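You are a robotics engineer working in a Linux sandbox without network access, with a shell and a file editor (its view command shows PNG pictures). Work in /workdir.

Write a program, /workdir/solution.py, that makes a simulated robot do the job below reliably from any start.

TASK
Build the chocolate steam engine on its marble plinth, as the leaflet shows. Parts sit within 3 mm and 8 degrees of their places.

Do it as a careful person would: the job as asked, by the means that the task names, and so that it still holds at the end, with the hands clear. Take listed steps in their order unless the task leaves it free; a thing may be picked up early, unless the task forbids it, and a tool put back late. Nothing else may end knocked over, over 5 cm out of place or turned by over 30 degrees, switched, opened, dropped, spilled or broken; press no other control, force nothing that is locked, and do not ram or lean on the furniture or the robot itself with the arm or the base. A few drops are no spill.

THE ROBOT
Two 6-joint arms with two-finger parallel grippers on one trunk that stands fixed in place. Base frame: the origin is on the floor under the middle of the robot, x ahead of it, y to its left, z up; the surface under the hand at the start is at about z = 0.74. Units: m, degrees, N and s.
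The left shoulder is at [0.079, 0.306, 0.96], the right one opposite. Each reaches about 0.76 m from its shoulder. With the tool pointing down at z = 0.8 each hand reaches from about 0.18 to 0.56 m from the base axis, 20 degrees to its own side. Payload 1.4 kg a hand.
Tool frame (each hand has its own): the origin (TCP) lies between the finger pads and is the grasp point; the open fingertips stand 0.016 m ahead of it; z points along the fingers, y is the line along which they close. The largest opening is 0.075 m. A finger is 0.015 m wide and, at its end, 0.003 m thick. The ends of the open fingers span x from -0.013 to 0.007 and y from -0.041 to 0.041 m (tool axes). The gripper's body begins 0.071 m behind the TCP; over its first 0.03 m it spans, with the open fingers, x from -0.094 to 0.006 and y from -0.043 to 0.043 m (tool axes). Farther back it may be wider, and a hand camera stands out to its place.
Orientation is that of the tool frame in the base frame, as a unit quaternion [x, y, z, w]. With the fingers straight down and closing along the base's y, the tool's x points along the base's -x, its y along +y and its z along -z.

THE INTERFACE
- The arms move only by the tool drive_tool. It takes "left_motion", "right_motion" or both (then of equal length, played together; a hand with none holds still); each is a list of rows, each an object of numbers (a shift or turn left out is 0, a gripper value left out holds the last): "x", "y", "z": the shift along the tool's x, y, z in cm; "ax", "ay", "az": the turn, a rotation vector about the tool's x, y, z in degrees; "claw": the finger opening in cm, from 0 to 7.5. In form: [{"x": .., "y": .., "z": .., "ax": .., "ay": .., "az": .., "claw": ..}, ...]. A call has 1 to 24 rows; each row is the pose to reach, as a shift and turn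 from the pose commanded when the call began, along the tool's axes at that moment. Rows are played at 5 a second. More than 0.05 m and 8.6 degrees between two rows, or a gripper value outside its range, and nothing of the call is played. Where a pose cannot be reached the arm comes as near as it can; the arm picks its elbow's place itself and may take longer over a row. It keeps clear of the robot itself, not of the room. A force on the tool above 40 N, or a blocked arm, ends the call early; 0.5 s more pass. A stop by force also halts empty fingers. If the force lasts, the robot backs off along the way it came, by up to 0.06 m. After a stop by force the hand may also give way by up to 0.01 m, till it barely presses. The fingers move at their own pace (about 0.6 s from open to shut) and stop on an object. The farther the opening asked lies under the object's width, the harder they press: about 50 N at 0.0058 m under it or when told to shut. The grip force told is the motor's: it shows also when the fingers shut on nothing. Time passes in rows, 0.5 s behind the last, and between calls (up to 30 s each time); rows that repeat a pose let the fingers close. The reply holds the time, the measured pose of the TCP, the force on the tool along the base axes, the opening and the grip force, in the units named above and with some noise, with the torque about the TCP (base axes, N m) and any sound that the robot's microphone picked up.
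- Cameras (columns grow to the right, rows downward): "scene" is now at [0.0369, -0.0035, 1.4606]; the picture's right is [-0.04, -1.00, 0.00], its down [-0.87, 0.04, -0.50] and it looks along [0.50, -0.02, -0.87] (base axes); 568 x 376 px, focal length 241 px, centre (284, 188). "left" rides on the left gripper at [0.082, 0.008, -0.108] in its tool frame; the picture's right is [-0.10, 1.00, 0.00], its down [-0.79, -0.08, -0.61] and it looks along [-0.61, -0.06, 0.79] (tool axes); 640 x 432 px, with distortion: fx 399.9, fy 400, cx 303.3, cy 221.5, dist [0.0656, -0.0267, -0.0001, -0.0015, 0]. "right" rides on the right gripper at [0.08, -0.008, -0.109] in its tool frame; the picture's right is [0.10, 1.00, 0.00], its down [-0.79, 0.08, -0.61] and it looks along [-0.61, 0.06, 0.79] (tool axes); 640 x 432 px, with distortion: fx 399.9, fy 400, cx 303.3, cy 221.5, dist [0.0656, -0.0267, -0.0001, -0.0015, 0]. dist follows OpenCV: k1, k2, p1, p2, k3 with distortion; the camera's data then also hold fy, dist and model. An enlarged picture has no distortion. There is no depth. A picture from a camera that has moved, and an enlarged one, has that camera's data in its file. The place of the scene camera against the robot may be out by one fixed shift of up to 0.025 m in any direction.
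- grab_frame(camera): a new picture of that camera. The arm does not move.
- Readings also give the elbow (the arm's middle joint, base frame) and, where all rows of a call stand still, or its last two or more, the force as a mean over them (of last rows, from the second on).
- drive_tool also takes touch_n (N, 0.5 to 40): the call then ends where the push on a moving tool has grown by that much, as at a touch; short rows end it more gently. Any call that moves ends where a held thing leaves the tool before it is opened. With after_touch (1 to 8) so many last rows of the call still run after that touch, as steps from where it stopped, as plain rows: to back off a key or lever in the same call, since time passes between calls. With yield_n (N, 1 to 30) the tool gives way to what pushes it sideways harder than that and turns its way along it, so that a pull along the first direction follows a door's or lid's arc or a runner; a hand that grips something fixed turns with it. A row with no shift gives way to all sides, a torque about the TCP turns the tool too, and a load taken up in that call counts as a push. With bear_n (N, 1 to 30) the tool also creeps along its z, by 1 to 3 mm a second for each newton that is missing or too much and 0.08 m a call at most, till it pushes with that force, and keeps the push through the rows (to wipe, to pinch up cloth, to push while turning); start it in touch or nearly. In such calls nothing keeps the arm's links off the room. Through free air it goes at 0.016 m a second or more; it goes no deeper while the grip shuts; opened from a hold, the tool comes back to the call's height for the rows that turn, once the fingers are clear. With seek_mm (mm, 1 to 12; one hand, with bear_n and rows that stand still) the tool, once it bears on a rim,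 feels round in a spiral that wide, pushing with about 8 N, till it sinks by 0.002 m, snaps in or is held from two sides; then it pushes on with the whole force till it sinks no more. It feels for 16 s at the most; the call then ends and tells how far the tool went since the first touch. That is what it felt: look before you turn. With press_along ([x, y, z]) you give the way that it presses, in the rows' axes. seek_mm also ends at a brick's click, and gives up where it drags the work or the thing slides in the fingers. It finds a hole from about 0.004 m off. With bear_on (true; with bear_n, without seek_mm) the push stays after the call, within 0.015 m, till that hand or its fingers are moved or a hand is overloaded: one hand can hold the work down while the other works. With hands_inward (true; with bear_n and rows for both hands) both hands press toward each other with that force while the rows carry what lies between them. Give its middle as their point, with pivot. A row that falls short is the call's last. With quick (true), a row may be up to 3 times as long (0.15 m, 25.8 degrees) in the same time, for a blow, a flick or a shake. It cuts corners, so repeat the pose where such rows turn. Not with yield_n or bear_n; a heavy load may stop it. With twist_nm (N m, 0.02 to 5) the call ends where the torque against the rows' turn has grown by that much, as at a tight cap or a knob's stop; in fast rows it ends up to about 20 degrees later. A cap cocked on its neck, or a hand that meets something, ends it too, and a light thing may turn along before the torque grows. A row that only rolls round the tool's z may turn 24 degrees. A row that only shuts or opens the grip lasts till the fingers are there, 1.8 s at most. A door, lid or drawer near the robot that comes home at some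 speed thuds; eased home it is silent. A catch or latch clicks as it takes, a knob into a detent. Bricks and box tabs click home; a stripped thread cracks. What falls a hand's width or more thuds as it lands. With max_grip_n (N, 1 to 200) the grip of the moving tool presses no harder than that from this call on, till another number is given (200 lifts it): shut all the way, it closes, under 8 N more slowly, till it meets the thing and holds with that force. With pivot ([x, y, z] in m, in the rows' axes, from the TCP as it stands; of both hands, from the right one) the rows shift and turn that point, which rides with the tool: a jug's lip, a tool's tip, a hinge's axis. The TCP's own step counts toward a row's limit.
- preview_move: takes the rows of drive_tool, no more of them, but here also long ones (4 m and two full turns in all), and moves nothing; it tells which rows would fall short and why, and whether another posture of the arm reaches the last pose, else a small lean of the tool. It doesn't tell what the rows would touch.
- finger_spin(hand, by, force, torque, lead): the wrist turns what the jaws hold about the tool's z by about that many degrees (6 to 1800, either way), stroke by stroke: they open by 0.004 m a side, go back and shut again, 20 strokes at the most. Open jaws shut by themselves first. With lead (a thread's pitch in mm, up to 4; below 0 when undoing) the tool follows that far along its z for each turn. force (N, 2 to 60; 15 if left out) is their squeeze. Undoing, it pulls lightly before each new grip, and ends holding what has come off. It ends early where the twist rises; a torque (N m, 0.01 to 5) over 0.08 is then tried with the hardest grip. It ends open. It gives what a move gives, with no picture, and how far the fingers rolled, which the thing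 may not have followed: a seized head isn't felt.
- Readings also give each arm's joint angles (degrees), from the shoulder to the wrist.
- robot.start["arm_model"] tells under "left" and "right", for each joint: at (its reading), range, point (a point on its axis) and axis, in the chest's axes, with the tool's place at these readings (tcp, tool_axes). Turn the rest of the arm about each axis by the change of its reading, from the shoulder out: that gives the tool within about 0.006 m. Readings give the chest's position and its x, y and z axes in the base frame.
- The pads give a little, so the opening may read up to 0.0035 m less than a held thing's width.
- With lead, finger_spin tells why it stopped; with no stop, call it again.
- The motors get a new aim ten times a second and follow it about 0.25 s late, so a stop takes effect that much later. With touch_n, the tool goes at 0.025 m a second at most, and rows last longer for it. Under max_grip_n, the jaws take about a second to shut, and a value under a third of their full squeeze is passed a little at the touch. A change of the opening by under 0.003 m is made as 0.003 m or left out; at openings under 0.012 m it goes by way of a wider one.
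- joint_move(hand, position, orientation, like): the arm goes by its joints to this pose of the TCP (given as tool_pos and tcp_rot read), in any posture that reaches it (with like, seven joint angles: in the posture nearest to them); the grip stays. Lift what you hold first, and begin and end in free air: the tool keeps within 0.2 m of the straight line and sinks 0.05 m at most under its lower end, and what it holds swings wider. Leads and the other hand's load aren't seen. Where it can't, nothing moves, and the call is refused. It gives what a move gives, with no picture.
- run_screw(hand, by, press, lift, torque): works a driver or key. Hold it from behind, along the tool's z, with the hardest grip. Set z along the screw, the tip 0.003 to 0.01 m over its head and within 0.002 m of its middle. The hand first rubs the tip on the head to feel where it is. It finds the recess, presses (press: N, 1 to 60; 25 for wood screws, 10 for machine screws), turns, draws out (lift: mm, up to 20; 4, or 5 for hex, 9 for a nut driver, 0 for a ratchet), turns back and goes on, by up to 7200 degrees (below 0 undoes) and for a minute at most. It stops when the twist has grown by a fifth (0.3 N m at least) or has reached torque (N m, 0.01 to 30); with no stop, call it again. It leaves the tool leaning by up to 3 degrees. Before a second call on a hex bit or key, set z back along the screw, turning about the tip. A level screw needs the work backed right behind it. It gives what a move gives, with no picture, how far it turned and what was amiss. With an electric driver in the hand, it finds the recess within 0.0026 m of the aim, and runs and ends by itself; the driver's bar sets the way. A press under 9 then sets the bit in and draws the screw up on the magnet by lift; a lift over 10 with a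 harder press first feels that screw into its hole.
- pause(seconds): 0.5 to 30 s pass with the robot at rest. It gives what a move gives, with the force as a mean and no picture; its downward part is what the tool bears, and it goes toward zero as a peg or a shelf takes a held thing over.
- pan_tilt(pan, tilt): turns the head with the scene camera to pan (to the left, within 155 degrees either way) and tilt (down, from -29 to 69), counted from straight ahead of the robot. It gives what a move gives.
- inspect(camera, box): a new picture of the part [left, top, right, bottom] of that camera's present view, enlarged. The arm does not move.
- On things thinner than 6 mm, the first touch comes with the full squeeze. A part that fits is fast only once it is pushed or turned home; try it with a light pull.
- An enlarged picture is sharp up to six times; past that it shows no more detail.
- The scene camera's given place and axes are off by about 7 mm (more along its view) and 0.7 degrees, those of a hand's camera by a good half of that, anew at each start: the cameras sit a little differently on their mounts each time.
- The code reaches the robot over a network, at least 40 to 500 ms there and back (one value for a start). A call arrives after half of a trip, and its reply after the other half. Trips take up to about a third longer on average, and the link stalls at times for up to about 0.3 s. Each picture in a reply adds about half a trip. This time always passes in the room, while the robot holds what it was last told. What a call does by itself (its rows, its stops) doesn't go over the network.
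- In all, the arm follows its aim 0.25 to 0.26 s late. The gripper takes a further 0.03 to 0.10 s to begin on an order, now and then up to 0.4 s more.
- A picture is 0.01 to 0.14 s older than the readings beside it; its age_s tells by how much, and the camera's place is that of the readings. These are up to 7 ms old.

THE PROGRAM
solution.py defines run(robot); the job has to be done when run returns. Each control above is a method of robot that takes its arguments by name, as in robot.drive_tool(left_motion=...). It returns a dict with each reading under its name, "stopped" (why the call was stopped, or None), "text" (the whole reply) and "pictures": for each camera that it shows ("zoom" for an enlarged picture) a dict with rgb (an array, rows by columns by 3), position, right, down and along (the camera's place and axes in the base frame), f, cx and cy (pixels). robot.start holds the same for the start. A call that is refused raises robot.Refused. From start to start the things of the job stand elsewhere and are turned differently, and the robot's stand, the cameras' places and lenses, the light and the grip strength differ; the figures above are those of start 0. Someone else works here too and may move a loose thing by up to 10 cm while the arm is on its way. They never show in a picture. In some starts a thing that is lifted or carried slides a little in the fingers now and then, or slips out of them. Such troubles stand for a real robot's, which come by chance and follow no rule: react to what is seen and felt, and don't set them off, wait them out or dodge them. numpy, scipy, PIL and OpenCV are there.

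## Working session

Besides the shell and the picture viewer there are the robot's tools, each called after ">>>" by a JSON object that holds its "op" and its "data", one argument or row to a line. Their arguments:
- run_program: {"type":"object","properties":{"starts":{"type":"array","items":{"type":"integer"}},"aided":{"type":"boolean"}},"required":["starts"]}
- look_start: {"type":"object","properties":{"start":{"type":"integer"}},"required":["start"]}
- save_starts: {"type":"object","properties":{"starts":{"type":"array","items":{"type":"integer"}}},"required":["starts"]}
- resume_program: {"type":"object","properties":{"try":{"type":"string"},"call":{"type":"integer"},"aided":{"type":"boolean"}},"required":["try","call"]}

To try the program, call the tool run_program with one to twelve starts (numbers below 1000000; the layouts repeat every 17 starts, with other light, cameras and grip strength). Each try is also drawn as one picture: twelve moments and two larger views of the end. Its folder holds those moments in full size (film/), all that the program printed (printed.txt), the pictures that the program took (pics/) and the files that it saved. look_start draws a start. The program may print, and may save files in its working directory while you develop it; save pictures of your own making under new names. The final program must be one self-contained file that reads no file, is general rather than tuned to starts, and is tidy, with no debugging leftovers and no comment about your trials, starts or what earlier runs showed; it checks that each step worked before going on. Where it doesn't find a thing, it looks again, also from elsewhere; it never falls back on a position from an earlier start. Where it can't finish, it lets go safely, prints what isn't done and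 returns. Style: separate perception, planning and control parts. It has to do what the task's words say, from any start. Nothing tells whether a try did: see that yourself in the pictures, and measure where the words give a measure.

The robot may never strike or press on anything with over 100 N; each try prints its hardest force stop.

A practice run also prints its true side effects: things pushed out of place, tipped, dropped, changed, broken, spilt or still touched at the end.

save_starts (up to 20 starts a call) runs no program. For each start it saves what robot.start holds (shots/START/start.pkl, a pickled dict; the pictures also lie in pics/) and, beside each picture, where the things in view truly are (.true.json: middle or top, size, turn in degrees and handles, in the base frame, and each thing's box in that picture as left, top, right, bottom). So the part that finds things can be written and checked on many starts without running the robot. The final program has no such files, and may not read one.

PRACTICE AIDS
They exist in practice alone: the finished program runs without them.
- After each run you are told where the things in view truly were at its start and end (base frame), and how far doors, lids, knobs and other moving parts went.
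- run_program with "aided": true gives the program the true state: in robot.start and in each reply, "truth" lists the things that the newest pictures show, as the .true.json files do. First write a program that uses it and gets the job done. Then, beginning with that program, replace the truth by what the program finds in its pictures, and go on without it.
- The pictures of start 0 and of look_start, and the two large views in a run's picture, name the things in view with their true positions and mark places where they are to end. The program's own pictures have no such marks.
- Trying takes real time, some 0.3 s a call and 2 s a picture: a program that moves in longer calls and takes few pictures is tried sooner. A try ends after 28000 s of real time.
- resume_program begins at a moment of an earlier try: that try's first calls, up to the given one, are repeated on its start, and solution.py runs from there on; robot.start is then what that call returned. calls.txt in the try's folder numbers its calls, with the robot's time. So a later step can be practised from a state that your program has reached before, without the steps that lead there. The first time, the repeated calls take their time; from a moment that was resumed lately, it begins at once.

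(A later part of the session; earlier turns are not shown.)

View /workdir/tmp/b.png

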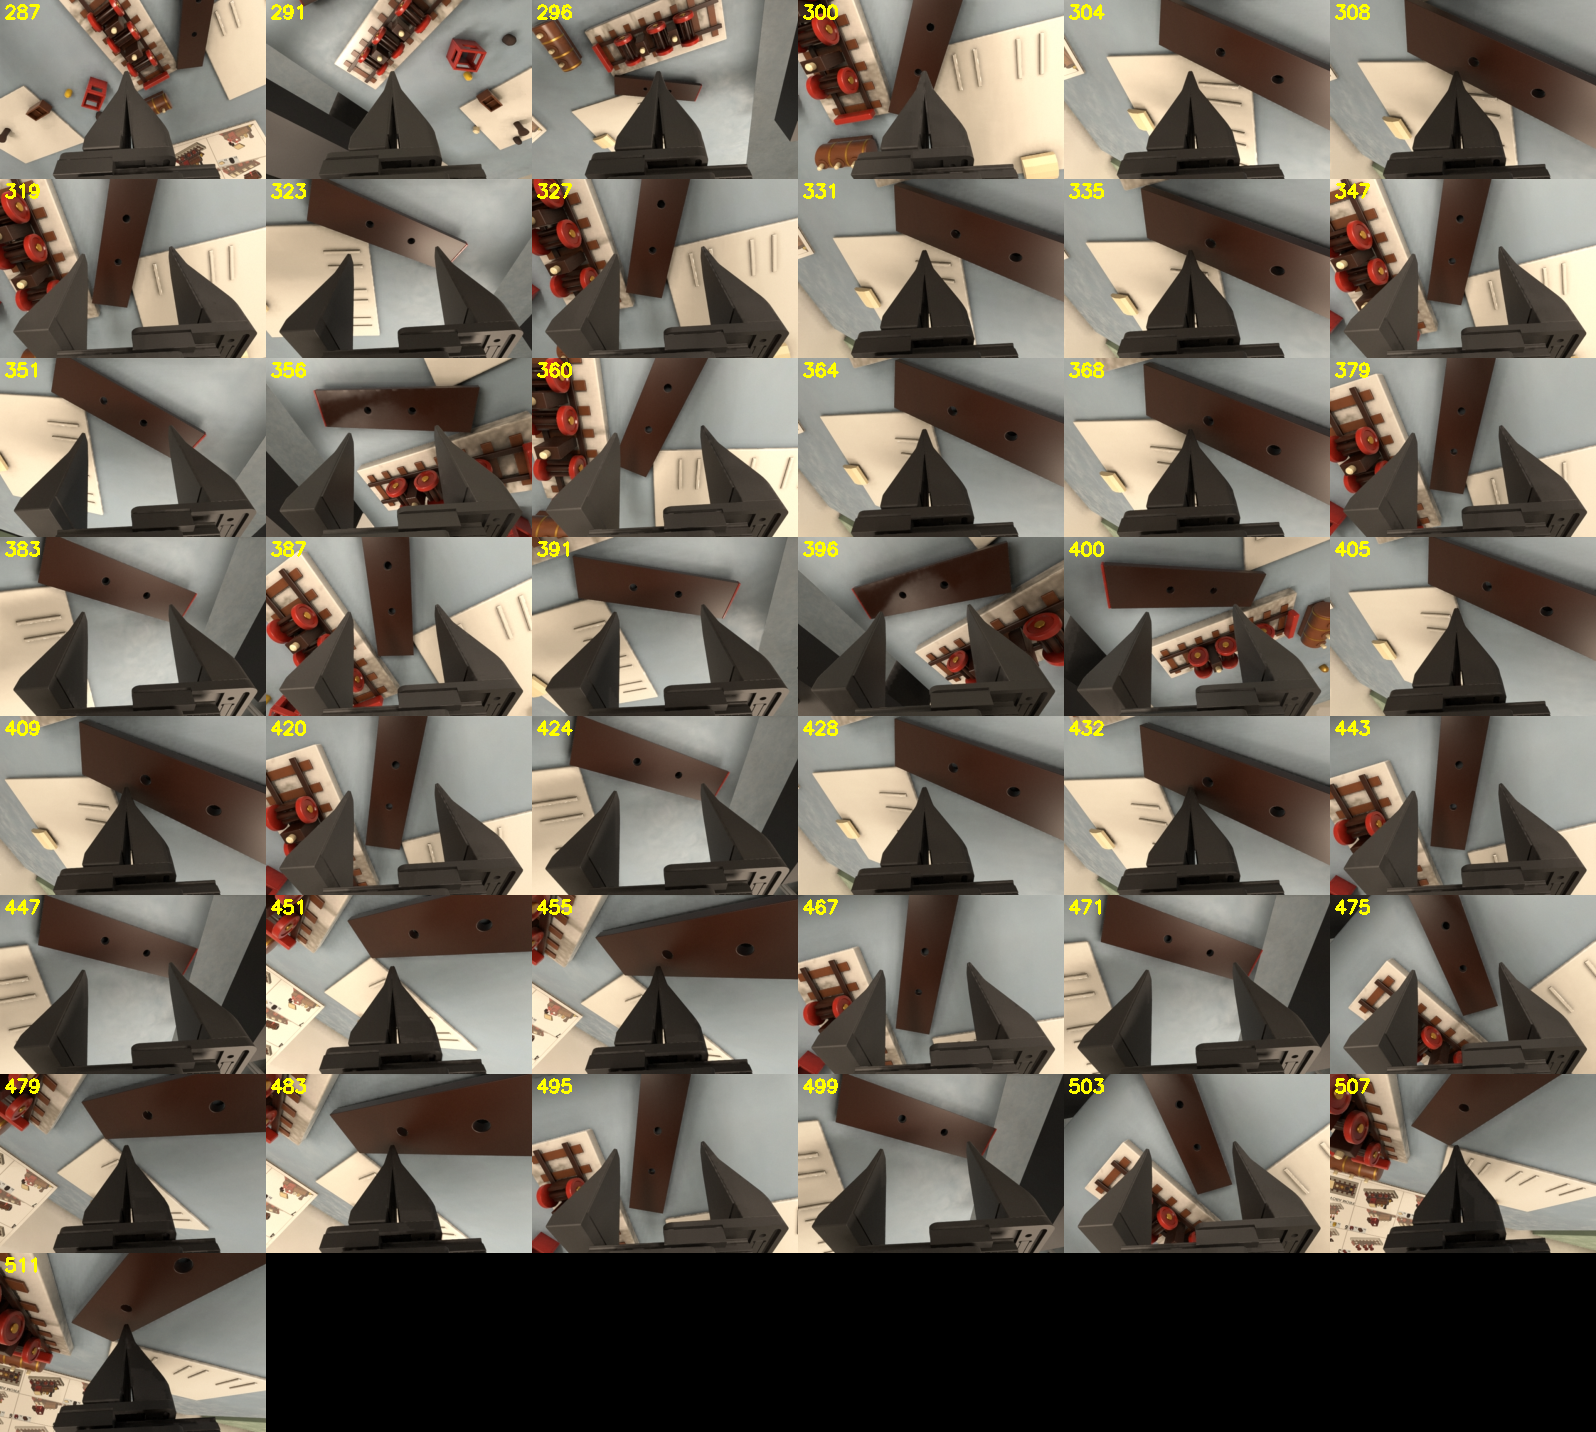

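```bash
cd /workdir; ls runs | tail -20; cmp solution.py old/final_066.py && echo same; cat tmp/off.py; cat tmp/truth.txt; cat tmp/last.py; cat tmp/lamp.py
```

```text
065_start140
065_start142
065_start143
065_start145
065_start146
065_start151
065_start153
065_start155
066_start154
066_start156
066_start158
066_start161
066_start164
066_start165
067_start162
067_start163
067_start166
067_start167
067_start169
067_start170
same
import numpy as np,sys
NOM=dict(w=[(-56.2,0),(-8.1,0),(56.2,0)],f=[(-4.1,0)],b=[(-34,0)],fu=[(-66.5,0)],st=[(-36.3,0)],sa=[(-7.1,0)],l=[(-93.7,0)],c=[(38.9,0)],r=[(38.9,0)],bu=[(79,0)],t=[(79,12.3),(79,-12.3)])
ORDER='w w w f b fu st sa l c r bu t t'.split()
for line in open('/workdir/tmp/truth.txt'):
    v=line.split()
    if not v: continue
    n=v[0]; v=np.array(v[1:],float); P,a=v[:2],np.radians(v[2]); pts=v[3:].reshape(-1,2)
    best=None
    for aa in np.r_[a+np.radians(np.linspace(-.5,.5,5)),a+np.pi+np.radians(np.linspace(-.5,.5,5))]:
        R=np.array([[np.cos(aa),np.sin(aa)],[-np.sin(aa),np.cos(aa)]])
        d=[min(np.linalg.norm(R@(p-P)-q) for q in NOM[k]) for k,p in zip(ORDER,pts)]
        s=sum(x*x for x in d[:3])+(1e6 if d[4]>20 else 0)
        if best is None or s<best[0]: best=(s,d)
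    print(n,' '.join(f'{k}{x:.1f}' for k,x in zip(ORDER,best[1])))
154 356 115 -1 299 115 413 114 347 115 351 115 321 115 289 115 318 115 348 116 262 114 394 115 393 116 434 116 434 103 434 127
156 401 135 7 346 128 456 142 393 134 398 135 368 130 336 126 365 130 395 133 309 123 440 140 440 139 480 145 479 157 481 133
158 497 -54 -92 495 -110 499 1 498 -46 497 -51 498 -21 498 10 498 -20 498 -49 0 0 497 -94 497 -94 495 -133 483 -134 508 -133
161 376 220 -4 320 225 367 220 432 215 372 220 343 222 310 225 340 222 369 221 283 228 415 216 414 216 455 214 451 202 454 226
164 399 140 -121 404 148 428 188 370 93 401 144 417 169 434 196 419 171 402 145 0 0 378 106 378 107 358 73 347 80 369 67
165 355 141 -96 356 149 361 197 349 86 355 146 358 176 362 207 357 178 354 148 0 0 351 103 351 103 346 63 359 61 333 64
import glob,re,sys,cv2,numpy as np
rows=[]
for r in RUNS:
    P=sorted(glob.glob(f'runs/{r}/pics/*_zoom.png'),key=lambda p:int(re.findall(r'(\d+)_zoom',p)[0]))
    whole=P[-2*N::2]
    row=[]
    for p in whole:
        im=cv2.resize(cv2.imread(p),(400,270),interpolation=cv2.INTER_AREA)
        cv2.putText(im,r[-3:]+' '+re.findall(r'(\d+)_zoom',p)[0],(4,18),0,0.6,(0,255,255),2); row.append(im)
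    rows+= [np.hstack(row[k:k+4]) for k in range(0,N,4)]
cv2.imwrite('tmp/b.png',np.vstack(rows))
import glob,re,cv2,numpy as np
out=[]
for r in RUNS:
    P=sorted(glob.glob(f'runs/{r}/pics/*_zoom.png'),key=lambda p:int(re.findall(r'(\d+)_zoom',p)[0]))[-LAST:]
    sc=[]
    for p in P:
        im=cv2.imread(p); h=cv2.cvtColor(im,cv2.COLOR_BGR2HSV)
        m=((h[...,0]>21)&(h[...,0]<32)&(h[...,1]>170)&(h[...,2]>110)).astype(np.uint8)
        sc.append(m.sum())
    row=[]
    for k in sorted(np.argsort(sc)[-4:]):
        im=cv2.resize(cv2.imread(P[k]),(400,270),interpolation=cv2.INTER_AREA)
        cv2.putText(im,r[-3:]+' '+re.findall(r'(\d+)_zoom',P[k])[0],(4,18),0,0.6,(0,255,255),2); row.append(im)
    out.append(np.hstack(row))
cv2.imwrite('tmp/b.png',np.vstack(out))
```

```bash
cd /workdir; cat src/80_task.py
```

```text
# ======================================================================================
# The job: watching
# ======================================================================================

class Watcher:
    """Keeps the scene, and the arms' models, true to what the cameras see."""

    def __init__(self, scene, head, arms):
        self.scene, self.head, self.arms = scene, head, arms
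        self.doubts = {}

    def look(self, arm, focus, doubtful=None):
        """Locate the arm, and what it holds, from a picture; gives the view and, if it holds good, the fit."""
        view = arm.view(focus)
        self.scene.ground()
        fit = locate_camera(view, self.scene.things, doubtful)
        good = fit and fit.overall_support(fit.edges)[0] > 0.5
        if good:
            arm.model.learn(view.camera, fit.spread(view.camera))
        if fit:
            fit.undo([t for t in fit.edges if fit.support(t)[0] < 0.5 or t.kind is PLINTH] if good else fit.slots)
        self.scene.reseat()
        if arm.held:
            locate_held(view, arm.held, arm.model.mount, self.scene.things)
        if good:
            self._watch_seats(view, fit)
        return view, fit if good else None

    def _watch_seats(self, view, fit):
        """Count for each seated part how many pictures in a row have failed to show it where they should."""
        for thing in [t for t in fit.edges if t.seat and not self.scene.is_covered(t)]:
            share, count = fit.support(thing)
            if count > 2 * FEW_EDGES:
                amiss = share < 0.5 and seems_absent(view, thing, self.scene.without(thing), share)
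                self.doubts[thing] = self.doubts.get(thing, 0) + 1 if amiss else 0

    def suspect(self, pictures=2):
        """A seated part that so many of the latest pictures have cast doubt on, if there is one."""
        return next((t for t in self.scene.things if t.seat and self.doubts.get(t, 0) >= pictures), None)

    def look_at_engine(self, arm, focus):
        """Look, and make sure that the engine stands where it did; gives the view and the number of its edges."""
        view, fit = self.look(arm, focus)
        fit = fit or Fit(view, self.scene.things, self.scene.engine(), [], reaches=[1.2 * MM])
        share, count = fit.overall_support(self.scene.engine())
        if share < 0.35 and count > 2 * FEW_EDGES:
            raise SceneChanged("the engine is not where it was")
        return view, count

    def look_past(self, arm, focus):
        """Look at the engine; if the part in the hand hides it, also with that part held to either side."""
        if self.look_at_engine(arm, focus)[1] < 4 * FEW_EDGES:
            start, tools = arm.q, moved(arm.tool, np.outer(BOTH, 45 * MM * self.scene.first(PLINTH).pose[:3, 1]))
            goals, room = arm.model.joints(tools)
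            clear = clearance(tools, arm.balls(arm.gap), self.scene.obstacles, 12 * MM) > 10 * MM
            for goal in goals[(room > 0) & clear]:
                arm.travel(goal)
                self.look_at_engine(arm, focus)
            arm.travel(start)

    def visit(self, arm, target, distance, count, margin, blockers=()):
        """Bring the hand camera to that many places in turn from which it sees the target."""
        for goal in viewpoints(arm.model, self.scene.obstacles, target, distance, count, margin, blockers):
            arm.travel(goal, margin=margin - 12 * MM)
            yield

    def look_round(self, arm, thing):
        """Views of a part whose pose is in doubt: from where the hand is, and then from other sides."""
        yield self.look(arm, thing.centre, thing)[0]
        for _ in self.visit(arm, thing.centre, 0.23, 3, 45 * MM, self.scene.without(thing)):
            yield self.look(arm, thing.centre, thing)[0]

    @staticmethod
    def _rival_poses(view, earlier, thing, others):
        """The ways in which a part may lie, as things with their merits, by this view and the earlier ones."""
        near, aloft = [view.project(thing.centre)], is_aloft(thing)
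        finder = functools.partial(Finder, view, thing.kind, others, aloft=aloft)
        level = thing.corners[:, 2].min() if aloft else None
        merits = finder(level=level).candidates(near, rival=thing, most=10) or finder().candidates()
        if earlier and all(borne_out(view, guess, others) < 0.5 for guess in merits):
            merits |= finder(propped=True, level=level).candidates(near, most=10)
        for guess in merits:
            if sum(way_up_is_right(each, guess, others) for each in earlier + [view]) < 0:
                guess.pose = guess.pose @ OVERTURNED
            merits[guess] *= np.prod([borne_out(old, guess, others) for old in earlier])
        return merits

    def identify(self, arm, thing):
        """Look at a loose part with an open mind, till it is plain how it lies; it may also have been moved."""
        others, earlier, seen = self.scene.without(thing), [], False
        for view in self.look_round(arm, thing):
            merits = self._rival_poses(view, earlier, thing, others)
            earlier.append(view)
            if merits:
                best, seen = max(merits, key=merits.get), True
                thing.pose = thing.kind.nearest_twin(best.pose, thing.pose)
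                thing.spread = resting_spread(thing, 2 * MM, 3 * DEG, tilt=2 * DEG)
                plain = all(alike(guess, best) or merit < 0.8 * merits[best] for guess, merit in merits.items())
                way_up_seen = any(way_up_is_right(each, best, others) for each in earlier)
                if plain and way_up_seen and borne_out(view, best, others) > 0.55 and not is_aloft(thing):
                    return
            elif not seen and len(earlier) > 1:
                break
        if not seen:
            self.scene.things.remove(thing)
            raise SceneChanged(f"the {thing.kind.name} is not where it was")
        if is_aloft(thing):
            homes = [thing.at(self.scene.seat_pose(seat)) for seat in self.scene.seats_near(thing, 25 * MM)]
            homes = [home for home in homes if sum(way_up_is_right(view, home, others) for view in earlier) >= 0]
            best = max([thing] + homes, key=lambda guess: np.prod([borne_out(view, guess, others) for view in earlier]))
            thing.pose = thing.kind.nearest_twin(best.pose, thing.pose)
            triangulate(earlier, thing, others)

    def examine(self, arm, thing):
        """Go and look at a loose part from nearby."""
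        next(self.visit(arm, thing.centre, 0.23, 1, 45 * MM, self.scene.without(thing)), None)
        self.identify(arm, thing)

    def sits(self, arm, thing, seat, sureness=0.0):
        """Whether the pictures, and how sure it was before, speak for a part sitting there.

        If not, it is loose again, or missing.
        """
        seen, self.doubts[thing] = False, 0
        for view in self.look_round(arm, thing):
            verdict, T = judge_seating(view, self.scene, thing, seat)
            sureness += verdict
            if T is not None:
                thing.pose, seen = T, True
            if abs(sureness) >= 1:
                break
        if sureness >= 0:
            thing.seat, thing.spread = seat, SEATED_SPREAD
            self.scene.reseat()
        else:
            thing.seat, thing.spread = None, level_spread(thing.pose, 2 * MM, 2 * MM, 3 * DEG, 3 * DEG)
            if not seen:
                self.scene.things.remove(thing)
        return sureness >= 0

    def check_seat(self, arm, thing, seat, sureness=0.0):
        if not self.sits(arm, thing, seat, sureness):
            raise SceneChanged(f"the {thing.kind.name} doesn't sit in its place")

    def inspect_engine(self, arm):
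        """Look the engine over from three sides for missing parts, and closely at any that doesn't show seated."""
        target, parts = self.scene.first(PLINTH).centre + 50 * MM * Z, self.scene.engine()[1:]
        sureness = {thing: 0.0 for thing in parts if not self.scene.is_covered(thing)}
        for _ in self.visit(arm, target, 0.28, 3, 50 * MM):
            if self.scene.missing(PARTS):
                self.scene.search_engine(self.look(arm, target)[0])
            view, _ = self.look_at_engine(arm, target)
            for thing in sureness:
                sureness[thing] += judge_seating(view, self.scene, thing, thing.seat)[0]
        for seat in self.scene.open_seats():
            if seat.kind in self.scene.missing(PARTS):
                self.look_into(arm, seat, -0.5)
        for thing in [t for t in sureness if sureness[t] < 1 and not self.scene.is_covered(t)]:
            self.check_seat(arm, thing, thing.seat, 0.5 if sureness[thing] > -0.5 else 0.0)

    def look_into(self, arm, seat, sureness):
        """Look whether a missing part is in or on that seat after all; tells whether it is."""
        thing = Thing(self.scene.seat_pose(seat), seat.kind.shape, SEATED_SPREAD, seat.kind)
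        self.scene.things.append(thing)
        self.sits(arm, thing, seat, sureness)
        return thing in self.scene.things

    def follow(self, arm, thing):
        """Refine where a part is that should not have moved; tells whether it is still there."""
        view, fit = self.look(arm, thing.centre)
        share, count = fit.support(thing) if fit and thing in fit.edges else (0, FEW_EDGES)
        if share < 0.5 and count >= FEW_EDGES:
            believed = thing.pose
            share, count = locate_body(view, thing, self.scene.things, [believed], 6 * MM)
            if share < 0.45 or count < FEW_EDGES:
                thing.pose = believed
        return share >= 0.45 or count < FEW_EDGES

    def survey(self):
        """Bring the scene up to date with the scene camera; the arms have to be parked.

        Parts that turn up in line with the engine are left for the hand cameras to find.
        """
        view = self.head.view()
        if self.scene.first(PLINTH):
            distance = self.scene.relocate_engine(view)
            for arm in self.arms:
                arm.model.shake(min(distance / 2, 4 * MM))
            self.scene.forget_unseen(view)
        else:
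            self.scene.things = []
            self.scene.search(view, FIXTURES, doubt=15 * MM)
            if not self.scene.first(PLINTH):
                self.head.look_elsewhere()
                raise Trouble("the plinth is nowhere to be seen")
            self.scene.level(view)
            self.scene.fence(view)
        known = list(self.scene.things)
        self.scene.search(view, FIXTURES + self.not_in_hand())
        for thing in without_each(self.scene.loose(), known):
            if self.scene.in_line_with_engine(thing, view.eye):
                self.scene.things.remove(thing)

    def not_in_hand(self):
        return without_each(PARTS, [arm.held.kind for arm in self.arms if arm.held])

    def measure_hand(self, arm):
        """Find how the camera sits on the hand; tells whether it could."""
        if arm.gap < WIDEST - 2 * MM:
            arm.open(WIDEST)
        mount = measure_mount(arm.view(bare=True), arm.gap)
        if mount is not None:
            arm.model.mount, arm.model.mount_measured = mount, True
        return arm.model.mount_measured

    def calibrate(self, arm):
        """Learn the arm's errors by looking at the plinth from several sides."""
        target = self.scene.first(PLINTH).centre
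        for _ in self.visit(arm, target, 0.28, 3, 70 * MM):
            if not arm.model.mount_measured:
                self.measure_hand(arm)
            self.look_at_engine(arm, target)

    def sweep(self, arm, kind):
        """Search that arm's half of the table for a part with the hand camera."""
        for x, y in itertools.product((0.35, 0.65), ARM_BASE[arm.side][1] + np.array([-0.2, 0, 0.2])):
            target = np.array([x, y, TABLE_Z])
            for _ in self.visit(arm, target, 0.3, 1, 70 * MM):
                view = self.look(arm, target)[0]
                for propped in (False, True):
                    self.scene.search(view, [k for k in self.not_in_hand() if k is kind], propped=propped)
            if self.scene.loose(kind):
                return


# ======================================================================================
# The job: building
# ======================================================================================

PRESS_N, MOST_ASIDE, TOLERANCE = 2.5, 2.3 * MM, 3 * MM
SETBACKS = Trouble, ValueError, LookupError  # the latter two come from fits and plans that have nothing to go on
MOST_TROUBLES, MOST_DETOURS = 24, 8
NUDGES = np.array([(0, 0), (0, 0), (1.8, 0), (-1.8, 0), (0, 1.5), (0, -1.5)]) * MM


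class Builder:
    """Builds the engine, part by part, checking each step and starting over on a part where one fails."""

    def __init__(self, robot):
        rig, self.scene = Rig(robot), Scene()
        self.arms = {side: Arm(rig, self.scene, side) for side in SIDES}
        self.watcher = Watcher(self.scene, Head(rig), list(self.arms.values()))
        self.active, self.origin = None, None
        self.models = [arm.model for arm in self.arms.values()]
        self.uncalibrated, self.sited, self.inspected = list(self.arms.values()), False, True
        self.failures, self.detours, self.straightened, self.passed_over = [], 0, [], []

    def use(self, side):
        """Park whichever arm is not that one."""
        for arm in self.arms.values():
            if arm.side != side and np.abs(arm.q - parked(arm.side)).max() > 10 * DEG:
                arm.travel(parked(arm.side))
        self.active = self.arms.get(side)
        return self.active

    def planner(self, thing):
        seats = [seat for seat in self.scene.open_seats() if seat.kind is thing.kind]
        return TransferPlanner(self.scene, self.models, thing, seats, self.failures, self.active and self.active.side,
                               self.detours)

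    @contextlib.contextmanager
    def attempt(self, arm, tool):
        """If what is done with the tool at that pose fails, later plans are to shun it."""
        try:
            yield
        except Trouble:
            self.failures.append((arm.side, tool))
            raise

    def count_detour(self, kind):
        self.detours += 1
        if self.detours > MOST_DETOURS:
            raise Trouble(f"the {kind.name} doesn't get any nearer to its place")

    # ---- sliding things

    def reach_for(self, thing, transfer):
        """Bring the open fingers round the plinth or a part that sits on it; gives the arm."""
        arm = self.use(transfer.side)
        arm.travel(arm.model.joints(drawn_back(transfer.taking(thing), HOVER))[0], transfer.grasp.opening)
        for distance in (0.6 * HOVER, 0.25 * HOVER, 0):
            self.watcher.look_at_engine(arm, transfer.taking(thing)[:3, 3])
            goal = drawn_back(transfer.taking(thing), distance)
            arm.line(goal, 6 * MM, touch_n=GUARD_N)
            arm.settle(goal, 1.2 * MM, 2 * MM)
        return arm

    def slide_plinth(self, transfer):
< truncated lines 301-357 >
...oved(tool, thing.centre - planned + height * Z), 6 * MM, free=height > 0, touch_n=GUARD_N)
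        arm.bear(-PRESS_N)
        arm.line(moved(arm.tool, pull), 4 * MM, free=False)
        arm.rest()
        thing.pose = moved(thing.pose, pull)
        arm.line(moved(arm.tool, LIFT * Z))
        arm.open(WIDEST)
        self.watcher.examine(arm, thing)
        self.count_detour(thing.kind)

    # ---- taking a part

    def wanted(self):
        """The loose parts to take next, in order: any that lie on the engine, then those of the present step."""
        kinds, loose = [seat.kind for seat in self.scene.open_seats()], self.scene.loose()
        here = self.active.tool[:3, 3] if self.active else np.zeros(3)
        due = sorted((t for t in loose if t.kind in kinds and not is_aloft(t)),
                     key=lambda t: (kinds.index(t.kind), np.linalg.norm(t.centre - here)))
        return list(filter(is_aloft, loose)) + due

    def search(self):
        """Look for the missing parts of the present step with the hand cameras: on the table, then in their seats."""
        seats = self.scene.open_seats()
        for kind, side in itertools.product(dict.fromkeys(seat.kind for seat in seats), SIDES):
            self.watcher.sweep(self.use(side), kind)
            if self.wanted():
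                return
        for seat in seats:
            if self.watcher.look_into(self.use(nearer_side(self.scene.seat_pose(seat)[:3, 3])), seat, -0.15):
                return
        raise Trouble(f"the {seats[0].kind.name} is nowhere to be seen")

    def choose(self):
        """A wanted part, and the first carry of its way to its seat, or None if it has none."""
        parts = self.wanted()
        for thing in parts:
            if transfer := self.planner(thing).plan():
                return thing, transfer
        return parts[self.detours % len(parts)], None

    def hover_over(self, thing, transfer):
        """Bring a hand over the part, planning anew till what it sees bears the plan out; gives that plan."""
        for attempt in range(5):
            arm, tool = self.use(transfer.side), transfer.taking(thing)
            arm.travel(arm.model.joints(drawn_back(tool, HOVER))[0], transfer.grasp.opening)
            if attempt == 0 or not self.watcher.follow(arm, thing):
                self.watcher.identify(arm, thing)
            distance, angle = pose_gap(arm.tool, drawn_back(transfer.taking(thing), HOVER))
            if pose_gap(tool, transfer.taking(thing))[1] > 20 * DEG or not self.planner(thing).allows(transfer):
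                transfer = self.planner(thing).plan()
                if transfer is None:
                    break
            elif distance < 12 * MM and angle < 10 * DEG:
                return transfer
        raise Trouble(f"there is no way to take the {thing.kind.name} to its place")

    def close_on(self, arm, thing, transfer):
        """Shut the fingers on the part, the more exactly placed the less they overlap it."""
        force, width, leeway = thing.kind.grip_n, transfer.grasp.width, (1.5 if transfer.grasp.risk < 0.5 else 1) * MM
        arm.settle(transfer.taking(thing), leeway, leeway, turn=3 * DEG, tries=4)
        holds = arm.pinch(force, width) if thing.kind.soft else arm.close(force)
        if not (holds and -4.5 * MM < arm.gap - width < 2.5 * MM):
            arm.open(transfer.grasp.opening)
            raise Trouble(f"the fingers have not closed squarely on the {thing.kind.name}")

    def take(self, thing, transfer):
        """Pick a loose part up."""
        transfer = self.hover_over(thing, transfer)
        arm = self.active
        with self.attempt(arm, transfer.taking(thing)):
            for distance, leeway in ((0.6 * HOVER, 2 * MM), (0, 1 * MM)):
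                goal = drawn_back(transfer.taking(thing), distance)
                arm.line(goal, touch_n=GUARD_N)
                arm.settle(goal, leeway, leeway)
                if not self.watcher.follow(arm, thing):
                    raise SceneChanged(f"the {thing.kind.name} has moved")
            self.close_on(arm, thing, transfer)
        self.scene.things.remove(thing)
        self.origin, grip = thing.pose, transfer.grip(thing, arm.tool)
        arm.hold(Held(grip, thing.shape, kind=thing.kind, anchor=grip, width=max(transfer.grasp.width, arm.gap + MM)))
        arm.line(moved(arm.tool, LIFT * Z))
        self.watcher.look(arm, apply(arm.tool, arm.held.centre))

    def fetch(self):
        """Pick the next part up or, if a close look shows that it lies too far out for that, drag it nearer."""
        thing, transfer = self.choose()
        if transfer is None or is_precarious(thing, transfer):
            arm = self.use(nearer_side(thing.centre))
            self.watcher.examine(arm, thing)
            transfer, near = self.planner(thing).plan(), self.scene.seats_near(thing, 50 * MM)
            if transfer is None and near and self.watcher.sits(arm, thing, near[0]):
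                return
            if not is_aloft(thing) and (transfer is None or (is_precarious(thing, transfer) and self.detours < 3)):
                if stroke := dragging_stroke(arm.model, thing, self.scene.without(thing)):
                    return self.drag(arm, thing, *stroke)
            if transfer is None:
                raise Trouble(f"the {thing.kind.name} is out of reach")
        self.take(thing, transfer)

    # ---- leaving a part

    def bring_over(self, arm, goal):
        tool = goal @ inv(arm.held.pose)
        arm.travel(clear_above(arm.model, tool, arm.balls(arm.gap), self.scene.things))

    def aim(self, arm, goal, height):
        """Hold the part that far over its goal (a function, as it is refined), as nearly as the camera can tell."""
        for _ in range(4):
            tool = moved(goal(), height * Z) @ inv(arm.held.pose)
            if pose_gap(arm.tool, tool)[0] > 4 * MM:
                arm.line(tool, 6 * MM, touch_n=GUARD_N)
                if arm.miss(tool)[0][2] < -9 * MM:
                    raise Trouble(f"something is in the way of the {arm.held.kind.name}")
            arm.settle(tool, 0.7 * MM, 1.5 * MM, arm.held.pose[:3, 3])
            self.watcher.look_at_engine(arm, goal()[:3, 3])
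            offset, angle = arm.held.kind.misfit(arm.tool @ arm.held.pose, goal())
            if np.linalg.norm(offset[:2]) < 1.1 * MM and angle < 1.5 * DEG:
                return

    def come_down(self, arm, goal, height):
        """If the part's way down to that far over its goal is narrow, go it slowly and where it is widest."""
        tool = goal() @ inv(arm.held.pose)
        aside, narrow = way_down(tool, arm.balls(arm.gap), self.scene.without(self.scene.first(PLINTH)), height)
        if narrow > height + 7 * MM:
            self.aim(arm, lambda: moved(goal(), aside), min(narrow, (arm.tool - tool)[2, 3]))
            if not arm.creep(moved(goal(), aside + height * Z) @ inv(arm.held.pose), arm.held.pose[:3, 3]):
                raise Trouble(f"something is in the way of the {arm.held.kind.name}")

    def sink(self, arm, goal, height):
        """Let the part down to that far over its goal, pressing gently if it sticks; tells whether it got there."""
        tool, foot = moved(goal, height * Z) @ inv(arm.held.pose), arm.held.pose[:3, 3]
        arm.line(tool, 3 * MM, free=False, touch_n=GUARD_N)
        if arm.miss(tool, foot)[0][2] < -2 * MM:
            arm.press(PRESS_N)
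        return arm.miss(tool, foot)[0][2] > -2.3 * MM

    def lower(self, arm, goal, entry):
        """Let the part down past its guides, which begin that far over its goal; tells whether they have caught it."""
        if entry < 7 * MM or self.sink(arm, goal(), entry - 4.5 * MM):
            self.sink(arm, goal(), -0.3 * MM)
        self.watcher.look_at_engine(arm, goal()[:3, 3])
        offset, angle = arm.held.kind.misfit(arm.tool @ arm.held.pose, goal())
        across, up = 2.5 * MM if entry < 5 * MM else 4 * MM, np.clip(entry - 3 * MM, 2.5 * MM, 5 * MM)
        return np.linalg.norm(offset[:2]) < across and offset[2] < up and angle < 10 * DEG

    def release(self, arm, T):
        """Let go of the part, which is to come to rest at that pose, and draw the hand back; gives the part."""
        thing = Thing(T, arm.held.shape, level_spread(T, 1.5 * MM, 1.5 * MM, 3 * DEG, 3 * DEG), arm.held.kind)
        opening = parting_gap(arm.tool, arm.held.width, self.scene.things)
        self.scene.things.append(thing)
        arm.open(opening)
        arm.line(drawn_back(arm.tool, HOVER))
        return thing

    def set_aside(self, arm, goal):
        """Put the part in the hand down on the table, from just over it if the fingers reach lower than it does."""
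        self.bring_over(arm, goal)
        room = clearance(goal @ inv(arm.held.pose), hand_balls(arm.gap + SPARE_TO_LEAVE), self.scene.boards, 1.5 * MM)
        for height, stride in ((20 * MM, 6 * MM), (7 * MM, 6 * MM), (-room, 3 * MM)):
            self.watcher.look(arm, goal[:3, 3])
            arm.line(moved(goal, height * Z) @ inv(arm.held.pose), stride, free=height > MOST_DROP, touch_n=GUARD_N)
        self.watcher.identify(arm, self.release(arm, goal))

    def fit(self, arm, seat, goal_now):
        """Put the part in the hand into its seat, at that pose or sliding down from it."""
        relative, nudge = inv(self.scene.seat_pose(seat)) @ goal_now, np.zeros(3)
        entry = max(seat.entry * MM - relative[2, 3], 0)

        def goal():
            return moved(self.scene.best_place(seat) @ relative, nudge)

        self.bring_over(arm, goal())
        self.watcher.look_past(arm, goal()[:3, 3])
        if doubtful := self.watcher.suspect(pictures=1):
            self.watcher.check_seat(arm, doubtful, doubtful.seat)
            self.bring_over(arm, goal())
            self.watcher.look_past(arm, goal()[:3, 3])
        self.come_down(arm, goal, entry + 4 * MM)
        sight = unit((goal()[:3, 3] - (arm.tool @ arm.model.mount)[:3, 3]) * (1, 1, 0))
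        for along, across in NUDGES:
            nudge = along * sight + across * np.cross(Z, sight)
            self.aim(arm, goal, entry + 4 * MM)
            if self.lower(arm, goal, entry):
                return self.watcher.check_seat(arm, self.release(arm, moved(goal(), -relative[2, 3] * Z - nudge)), seat)
            height = (arm.tool @ arm.held.pose)[2, 3] - goal()[2, 3]
            arm.line(moved(arm.tool, max(entry + 4 * MM - height, 3 * MM) * Z), 5 * MM)
        self.failures.append((arm.side, goal() @ inv(arm.held.pose)))
        raise Trouble(f"the {seat.kind.name} doesn't go into its place")

    def carry(self, arm):
        """Take the part in the hand to its seat or, for another grasp, to a free place on the table."""
        grasp = Grasp(inv(arm.held.pose), arm.held.width)
        transfer = arm.gap > grasp.width - 6 * MM and self.planner(arm.held).plan((arm.side, grasp))
        if not transfer:
            self.failures += 2 * [(arm.side, self.origin @ grasp.tool)]
            self.set_aside(arm, self.origin)
            raise Trouble("the grasp was of no use")
        if transfer.seat:
            with self.attempt(arm, transfer.goal @ grasp.tool):
                self.fit(arm, transfer.seat, transfer.goal)
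            self.detours, self.passed_over = 0, []
        else:
            kind = arm.held.kind
            self.set_aside(arm, transfer.goal)
            self.count_detour(kind)

    # ---- the whole job

    def near_engine(self):
        """Whether the working hand is close enough to the parts on the engine to have upset one."""
        seated = [t for t in self.scene.things if t.seat]
        return bool(self.active) and any(np.linalg.norm(t.centre - self.active.tool[:3, 3]) < 0.1 for t in seated)

    def advance(self):
        """Do the next thing that the job needs."""
        holding = self.active and self.active.held
        if self.uncalibrated:
            self.watcher.calibrate(self.use(self.uncalibrated[0].side))
            self.uncalibrated.pop(0)
        elif not self.sited:
            self.sited = True
            if transfer := better_site(self.scene, self.models):
                self.slide_plinth(transfer)
        elif not holding and (thing := self.watcher.suspect()):
            self.watcher.check_seat(self.use(nearer_side(thing.centre)), thing, thing.seat)
        elif not self.inspected and not holding:
            self.watcher.inspect_engine(self.use(nearer_side(self.scene.first(PLINTH).centre)))
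            self.inspected = True
        elif not holding and (thing := self.crooked_part()):
            self.straighten(thing)
            self.inspected = bool(self.scene.open_seats())
        elif holding:
            self.carry(self.active)
            self.inspected = self.inspected and bool(self.scene.open_seats())
        elif self.wanted():
            self.fetch()
        elif self.scene.open_seats():
            self.search()

    def recover(self, trouble):
        """Get the hand clear after some trouble, and look the table over."""
        arm = self.active
        if arm and arm.presses and not arm.held:
            arm.open(arm.gap + SPARE_TO_TAKE)
        if arm and arm.tool[2, 3] < TABLE_Z + 0.2:
            arm.bias_doubt = 0.7
            arm.line(moved(arm.tool, 25 * MM * Z) if arm.held else drawn_back(arm.tool, 35 * MM))
        for each in self.arms.values():
            each.regain_command()
        if isinstance(trouble, SceneChanged) or not (arm and arm.held):
            self.use(None)
            self.watcher.survey()
            self.active = arm
            self.inspected = self.inspected and not self.scene.missing(self.watcher.not_in_hand())

    def leave_off(self):
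        """Set down what is still in a hand, and get both arms clear."""
        for _ in range(3):
            try:
                if self.active and self.active.held:
                    self.set_aside(self.active, self.origin)
                return self.use(None)
            except SETBACKS as trouble:
                print(f"Trouble: {trouble}.")

    def build(self):
        for arm in self.arms.values():
            with contextlib.suppress(*SETBACKS):
                self.watcher.measure_hand(arm)
        pending, troubles = SceneChanged(), 0
        while (self.scene.open_seats() or not self.inspected or self.crooked_part()) and troubles < MOST_TROUBLES:
            try:
                if pending:
                    self.recover(pending)
                    pending = None
                self.advance()
            except SETBACKS as trouble:
                print(f"Trouble: {trouble}.")
                pending, troubles = trouble, troubles + 1
                self.inspected = self.inspected and not self.near_engine()
        self.leave_off()
        lacking = [seat.kind.name for seat in SEATS if not self.scene.occupant(seat)]
        print(f"Not in place: {', '.join(lacking)}." if lacking else "The engine is built.")


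def run(robot):
    Builder(robot).build()
```

```bash
cd /workdir; sed -n 296,362p src/80_task.py; ls runs/067_start166 | head; cat runs/067_start162/printed.txt | uniq -c; sed -n 505,545p runs/067_start162/calls.txt | cut -c1-260
```

```text
            arm.line(goal, 6 * MM, touch_n=GUARD_N)
            arm.settle(goal, 1.2 * MM, 2 * MM)
        return arm

    def slide_plinth(self, transfer):
        """Take the bare plinth by a pillar and slide it; everything is then measured anew."""
        plinth = self.scene.first(PLINTH)
        arm = self.reach_for(plinth, transfer)
        try:
            arm.close(PLINTH.grip_n)
            if abs(arm.gap - transfer.grasp.width) < 4 * MM:
                arm.haul(blend(plinth.pose, transfer.goal, OVERSHOOT) @ inv(plinth.pose) @ arm.tool)
        finally:
            plinth.pose = levelled(arm.tool @ inv(transfer.grasp.tool), TABLE_Z)
            arm.open(transfer.grasp.opening)
        arm.line(drawn_back(arm.tool, HOVER))
        self.use(None)
        self.scene.things.remove(plinth)
        self.uncalibrated = list(self.arms.values())
        for model in self.models:
            model.shake(3 * MM)
        self.watcher.survey()

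    def crookedness(self, thing):
        """How far a seated part is aside, as a share of what it may be: more, once a later step has been begun."""
        return self.scene.aside(thing) / (TOLERANCE if self.scene.seated_after(thing) else MOST_ASIDE)

    def crooked_part(self):
        """A seated part that the play in the engine has left too far aside, if there is one."""
        seated = [t for t in map(self.scene.occupant, SEATS) if t and t not in self.passed_over]
        return next((t for t in seated if self.crookedness(t) > 1 and self.straightened.count(t) < 2), None)

    def straighten(self, thing):
        """If more looks bear it out and there is room, take hold of such a part and shift it to its true place."""
        self.passed_over.append(thing)
        arm = self.use(nearer_side(thing.centre))
        for _ in self.watcher.visit(arm, thing.centre, 0.23, 2, 45 * MM, self.scene.without(thing)):
            self.watcher.look_at_engine(arm, thing.centre)
            if self.crookedness(thing) < 0.9:
                return
        if transfer := self.planner(thing).plan_shift(-self.scene.drift(thing)):
            self.straightened.append(self.passed_over.pop())
            arm = self.reach_for(thing, transfer)
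            self.close_on(arm, thing, transfer)
            try:
                grip = transfer.grip(thing, arm.tool)
                thing.pose = arm.tool @ grip
                arm.settle(moved(arm.tool, -self.scene.drift(thing)), 0.7 * MM, 3 * MM, grip[:3, 3], 3 * DEG, 2)
                thing.pose = arm.tool @ grip
            finally:
                arm.open(transfer.grasp.opening)
            arm.line(drawn_back(arm.tool, HOVER))
            self.watcher.check_seat(arm, thing, thing.seat)

    def drag(self, arm, thing, tool, pull):
        """Bear on a part with the shut fingertips, and draw it along."""
        planned = thing.centre
        arm.travel(arm.model.joints(moved(tool, LIFT * Z))[0], 0)
        for height in (10 * MM, 0):
            if not self.watcher.follow(arm, thing):
                raise SceneChanged(f"the {thing.kind.name} has moved")
            arm.line(moved(tool, thing.centre - planned + height * Z), 6 * MM, free=height > 0, touch_n=GUARD_N)
        arm.bear(-PRESS_N)
        arm.line(moved(arm.tool, pull), 4 * MM, free=False)
        arm.rest()
        thing.pose = moved(thing.pose, pull)
        arm.line(moved(arm.tool, LIFT * Z))
calls.txt
film
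film.png
pics
printed.txt
solution.py
      1 Trouble: the wheelset has slipped out of the fingers.
      1 Trouble: the footplate has slipped out of the fingers.
     22 Trouble: the left arm was stopped: out of reach.
      1 Not in place: footplate, boiler, bunker, cab, lamp, funnel, steam dome, sand dome, truffle, truffle, roof.
505 1026.9 s drive_tool
506 1028.4 s pause
507 1028.9 s inspect
508 1029.6 s inspect
509 1032.8 s drive_tool
510 1034.3 s pause
511 1034.9 s inspect
512 1035.5 s inspect
513 1038.2 s drive_tool
514 1040.1 s pause
515 1041.8 s drive_tool
516 1045.0 s drive_tool
517 1046.1 s drive_tool
518 1047.3 s drive_tool
519 1048.5 s drive_tool
520 1049.8 s drive_tool
521 1050.9 s drive_tool
522 1052.1 s drive_tool
523 1053.2 s drive_tool
524 1054.4 s drive_tool
525 1055.6 s drive_tool
526 1056.8 s drive_tool
527 1057.9 s drive_tool
528 1059.2 s drive_tool
529 1060.4 s drive_tool
530 1061.5 s drive_tool
531 1062.7 s drive_tool
532 1063.9 s drive_tool
533 1065.0 s drive_tool
534 1066.2 s drive_tool
535 1067.4 s drive_tool
536 1068.6 s drive_tool
537 1069.8 s drive_tool
538 1074.2 s drive_tool
539 1076.1 s pause
```

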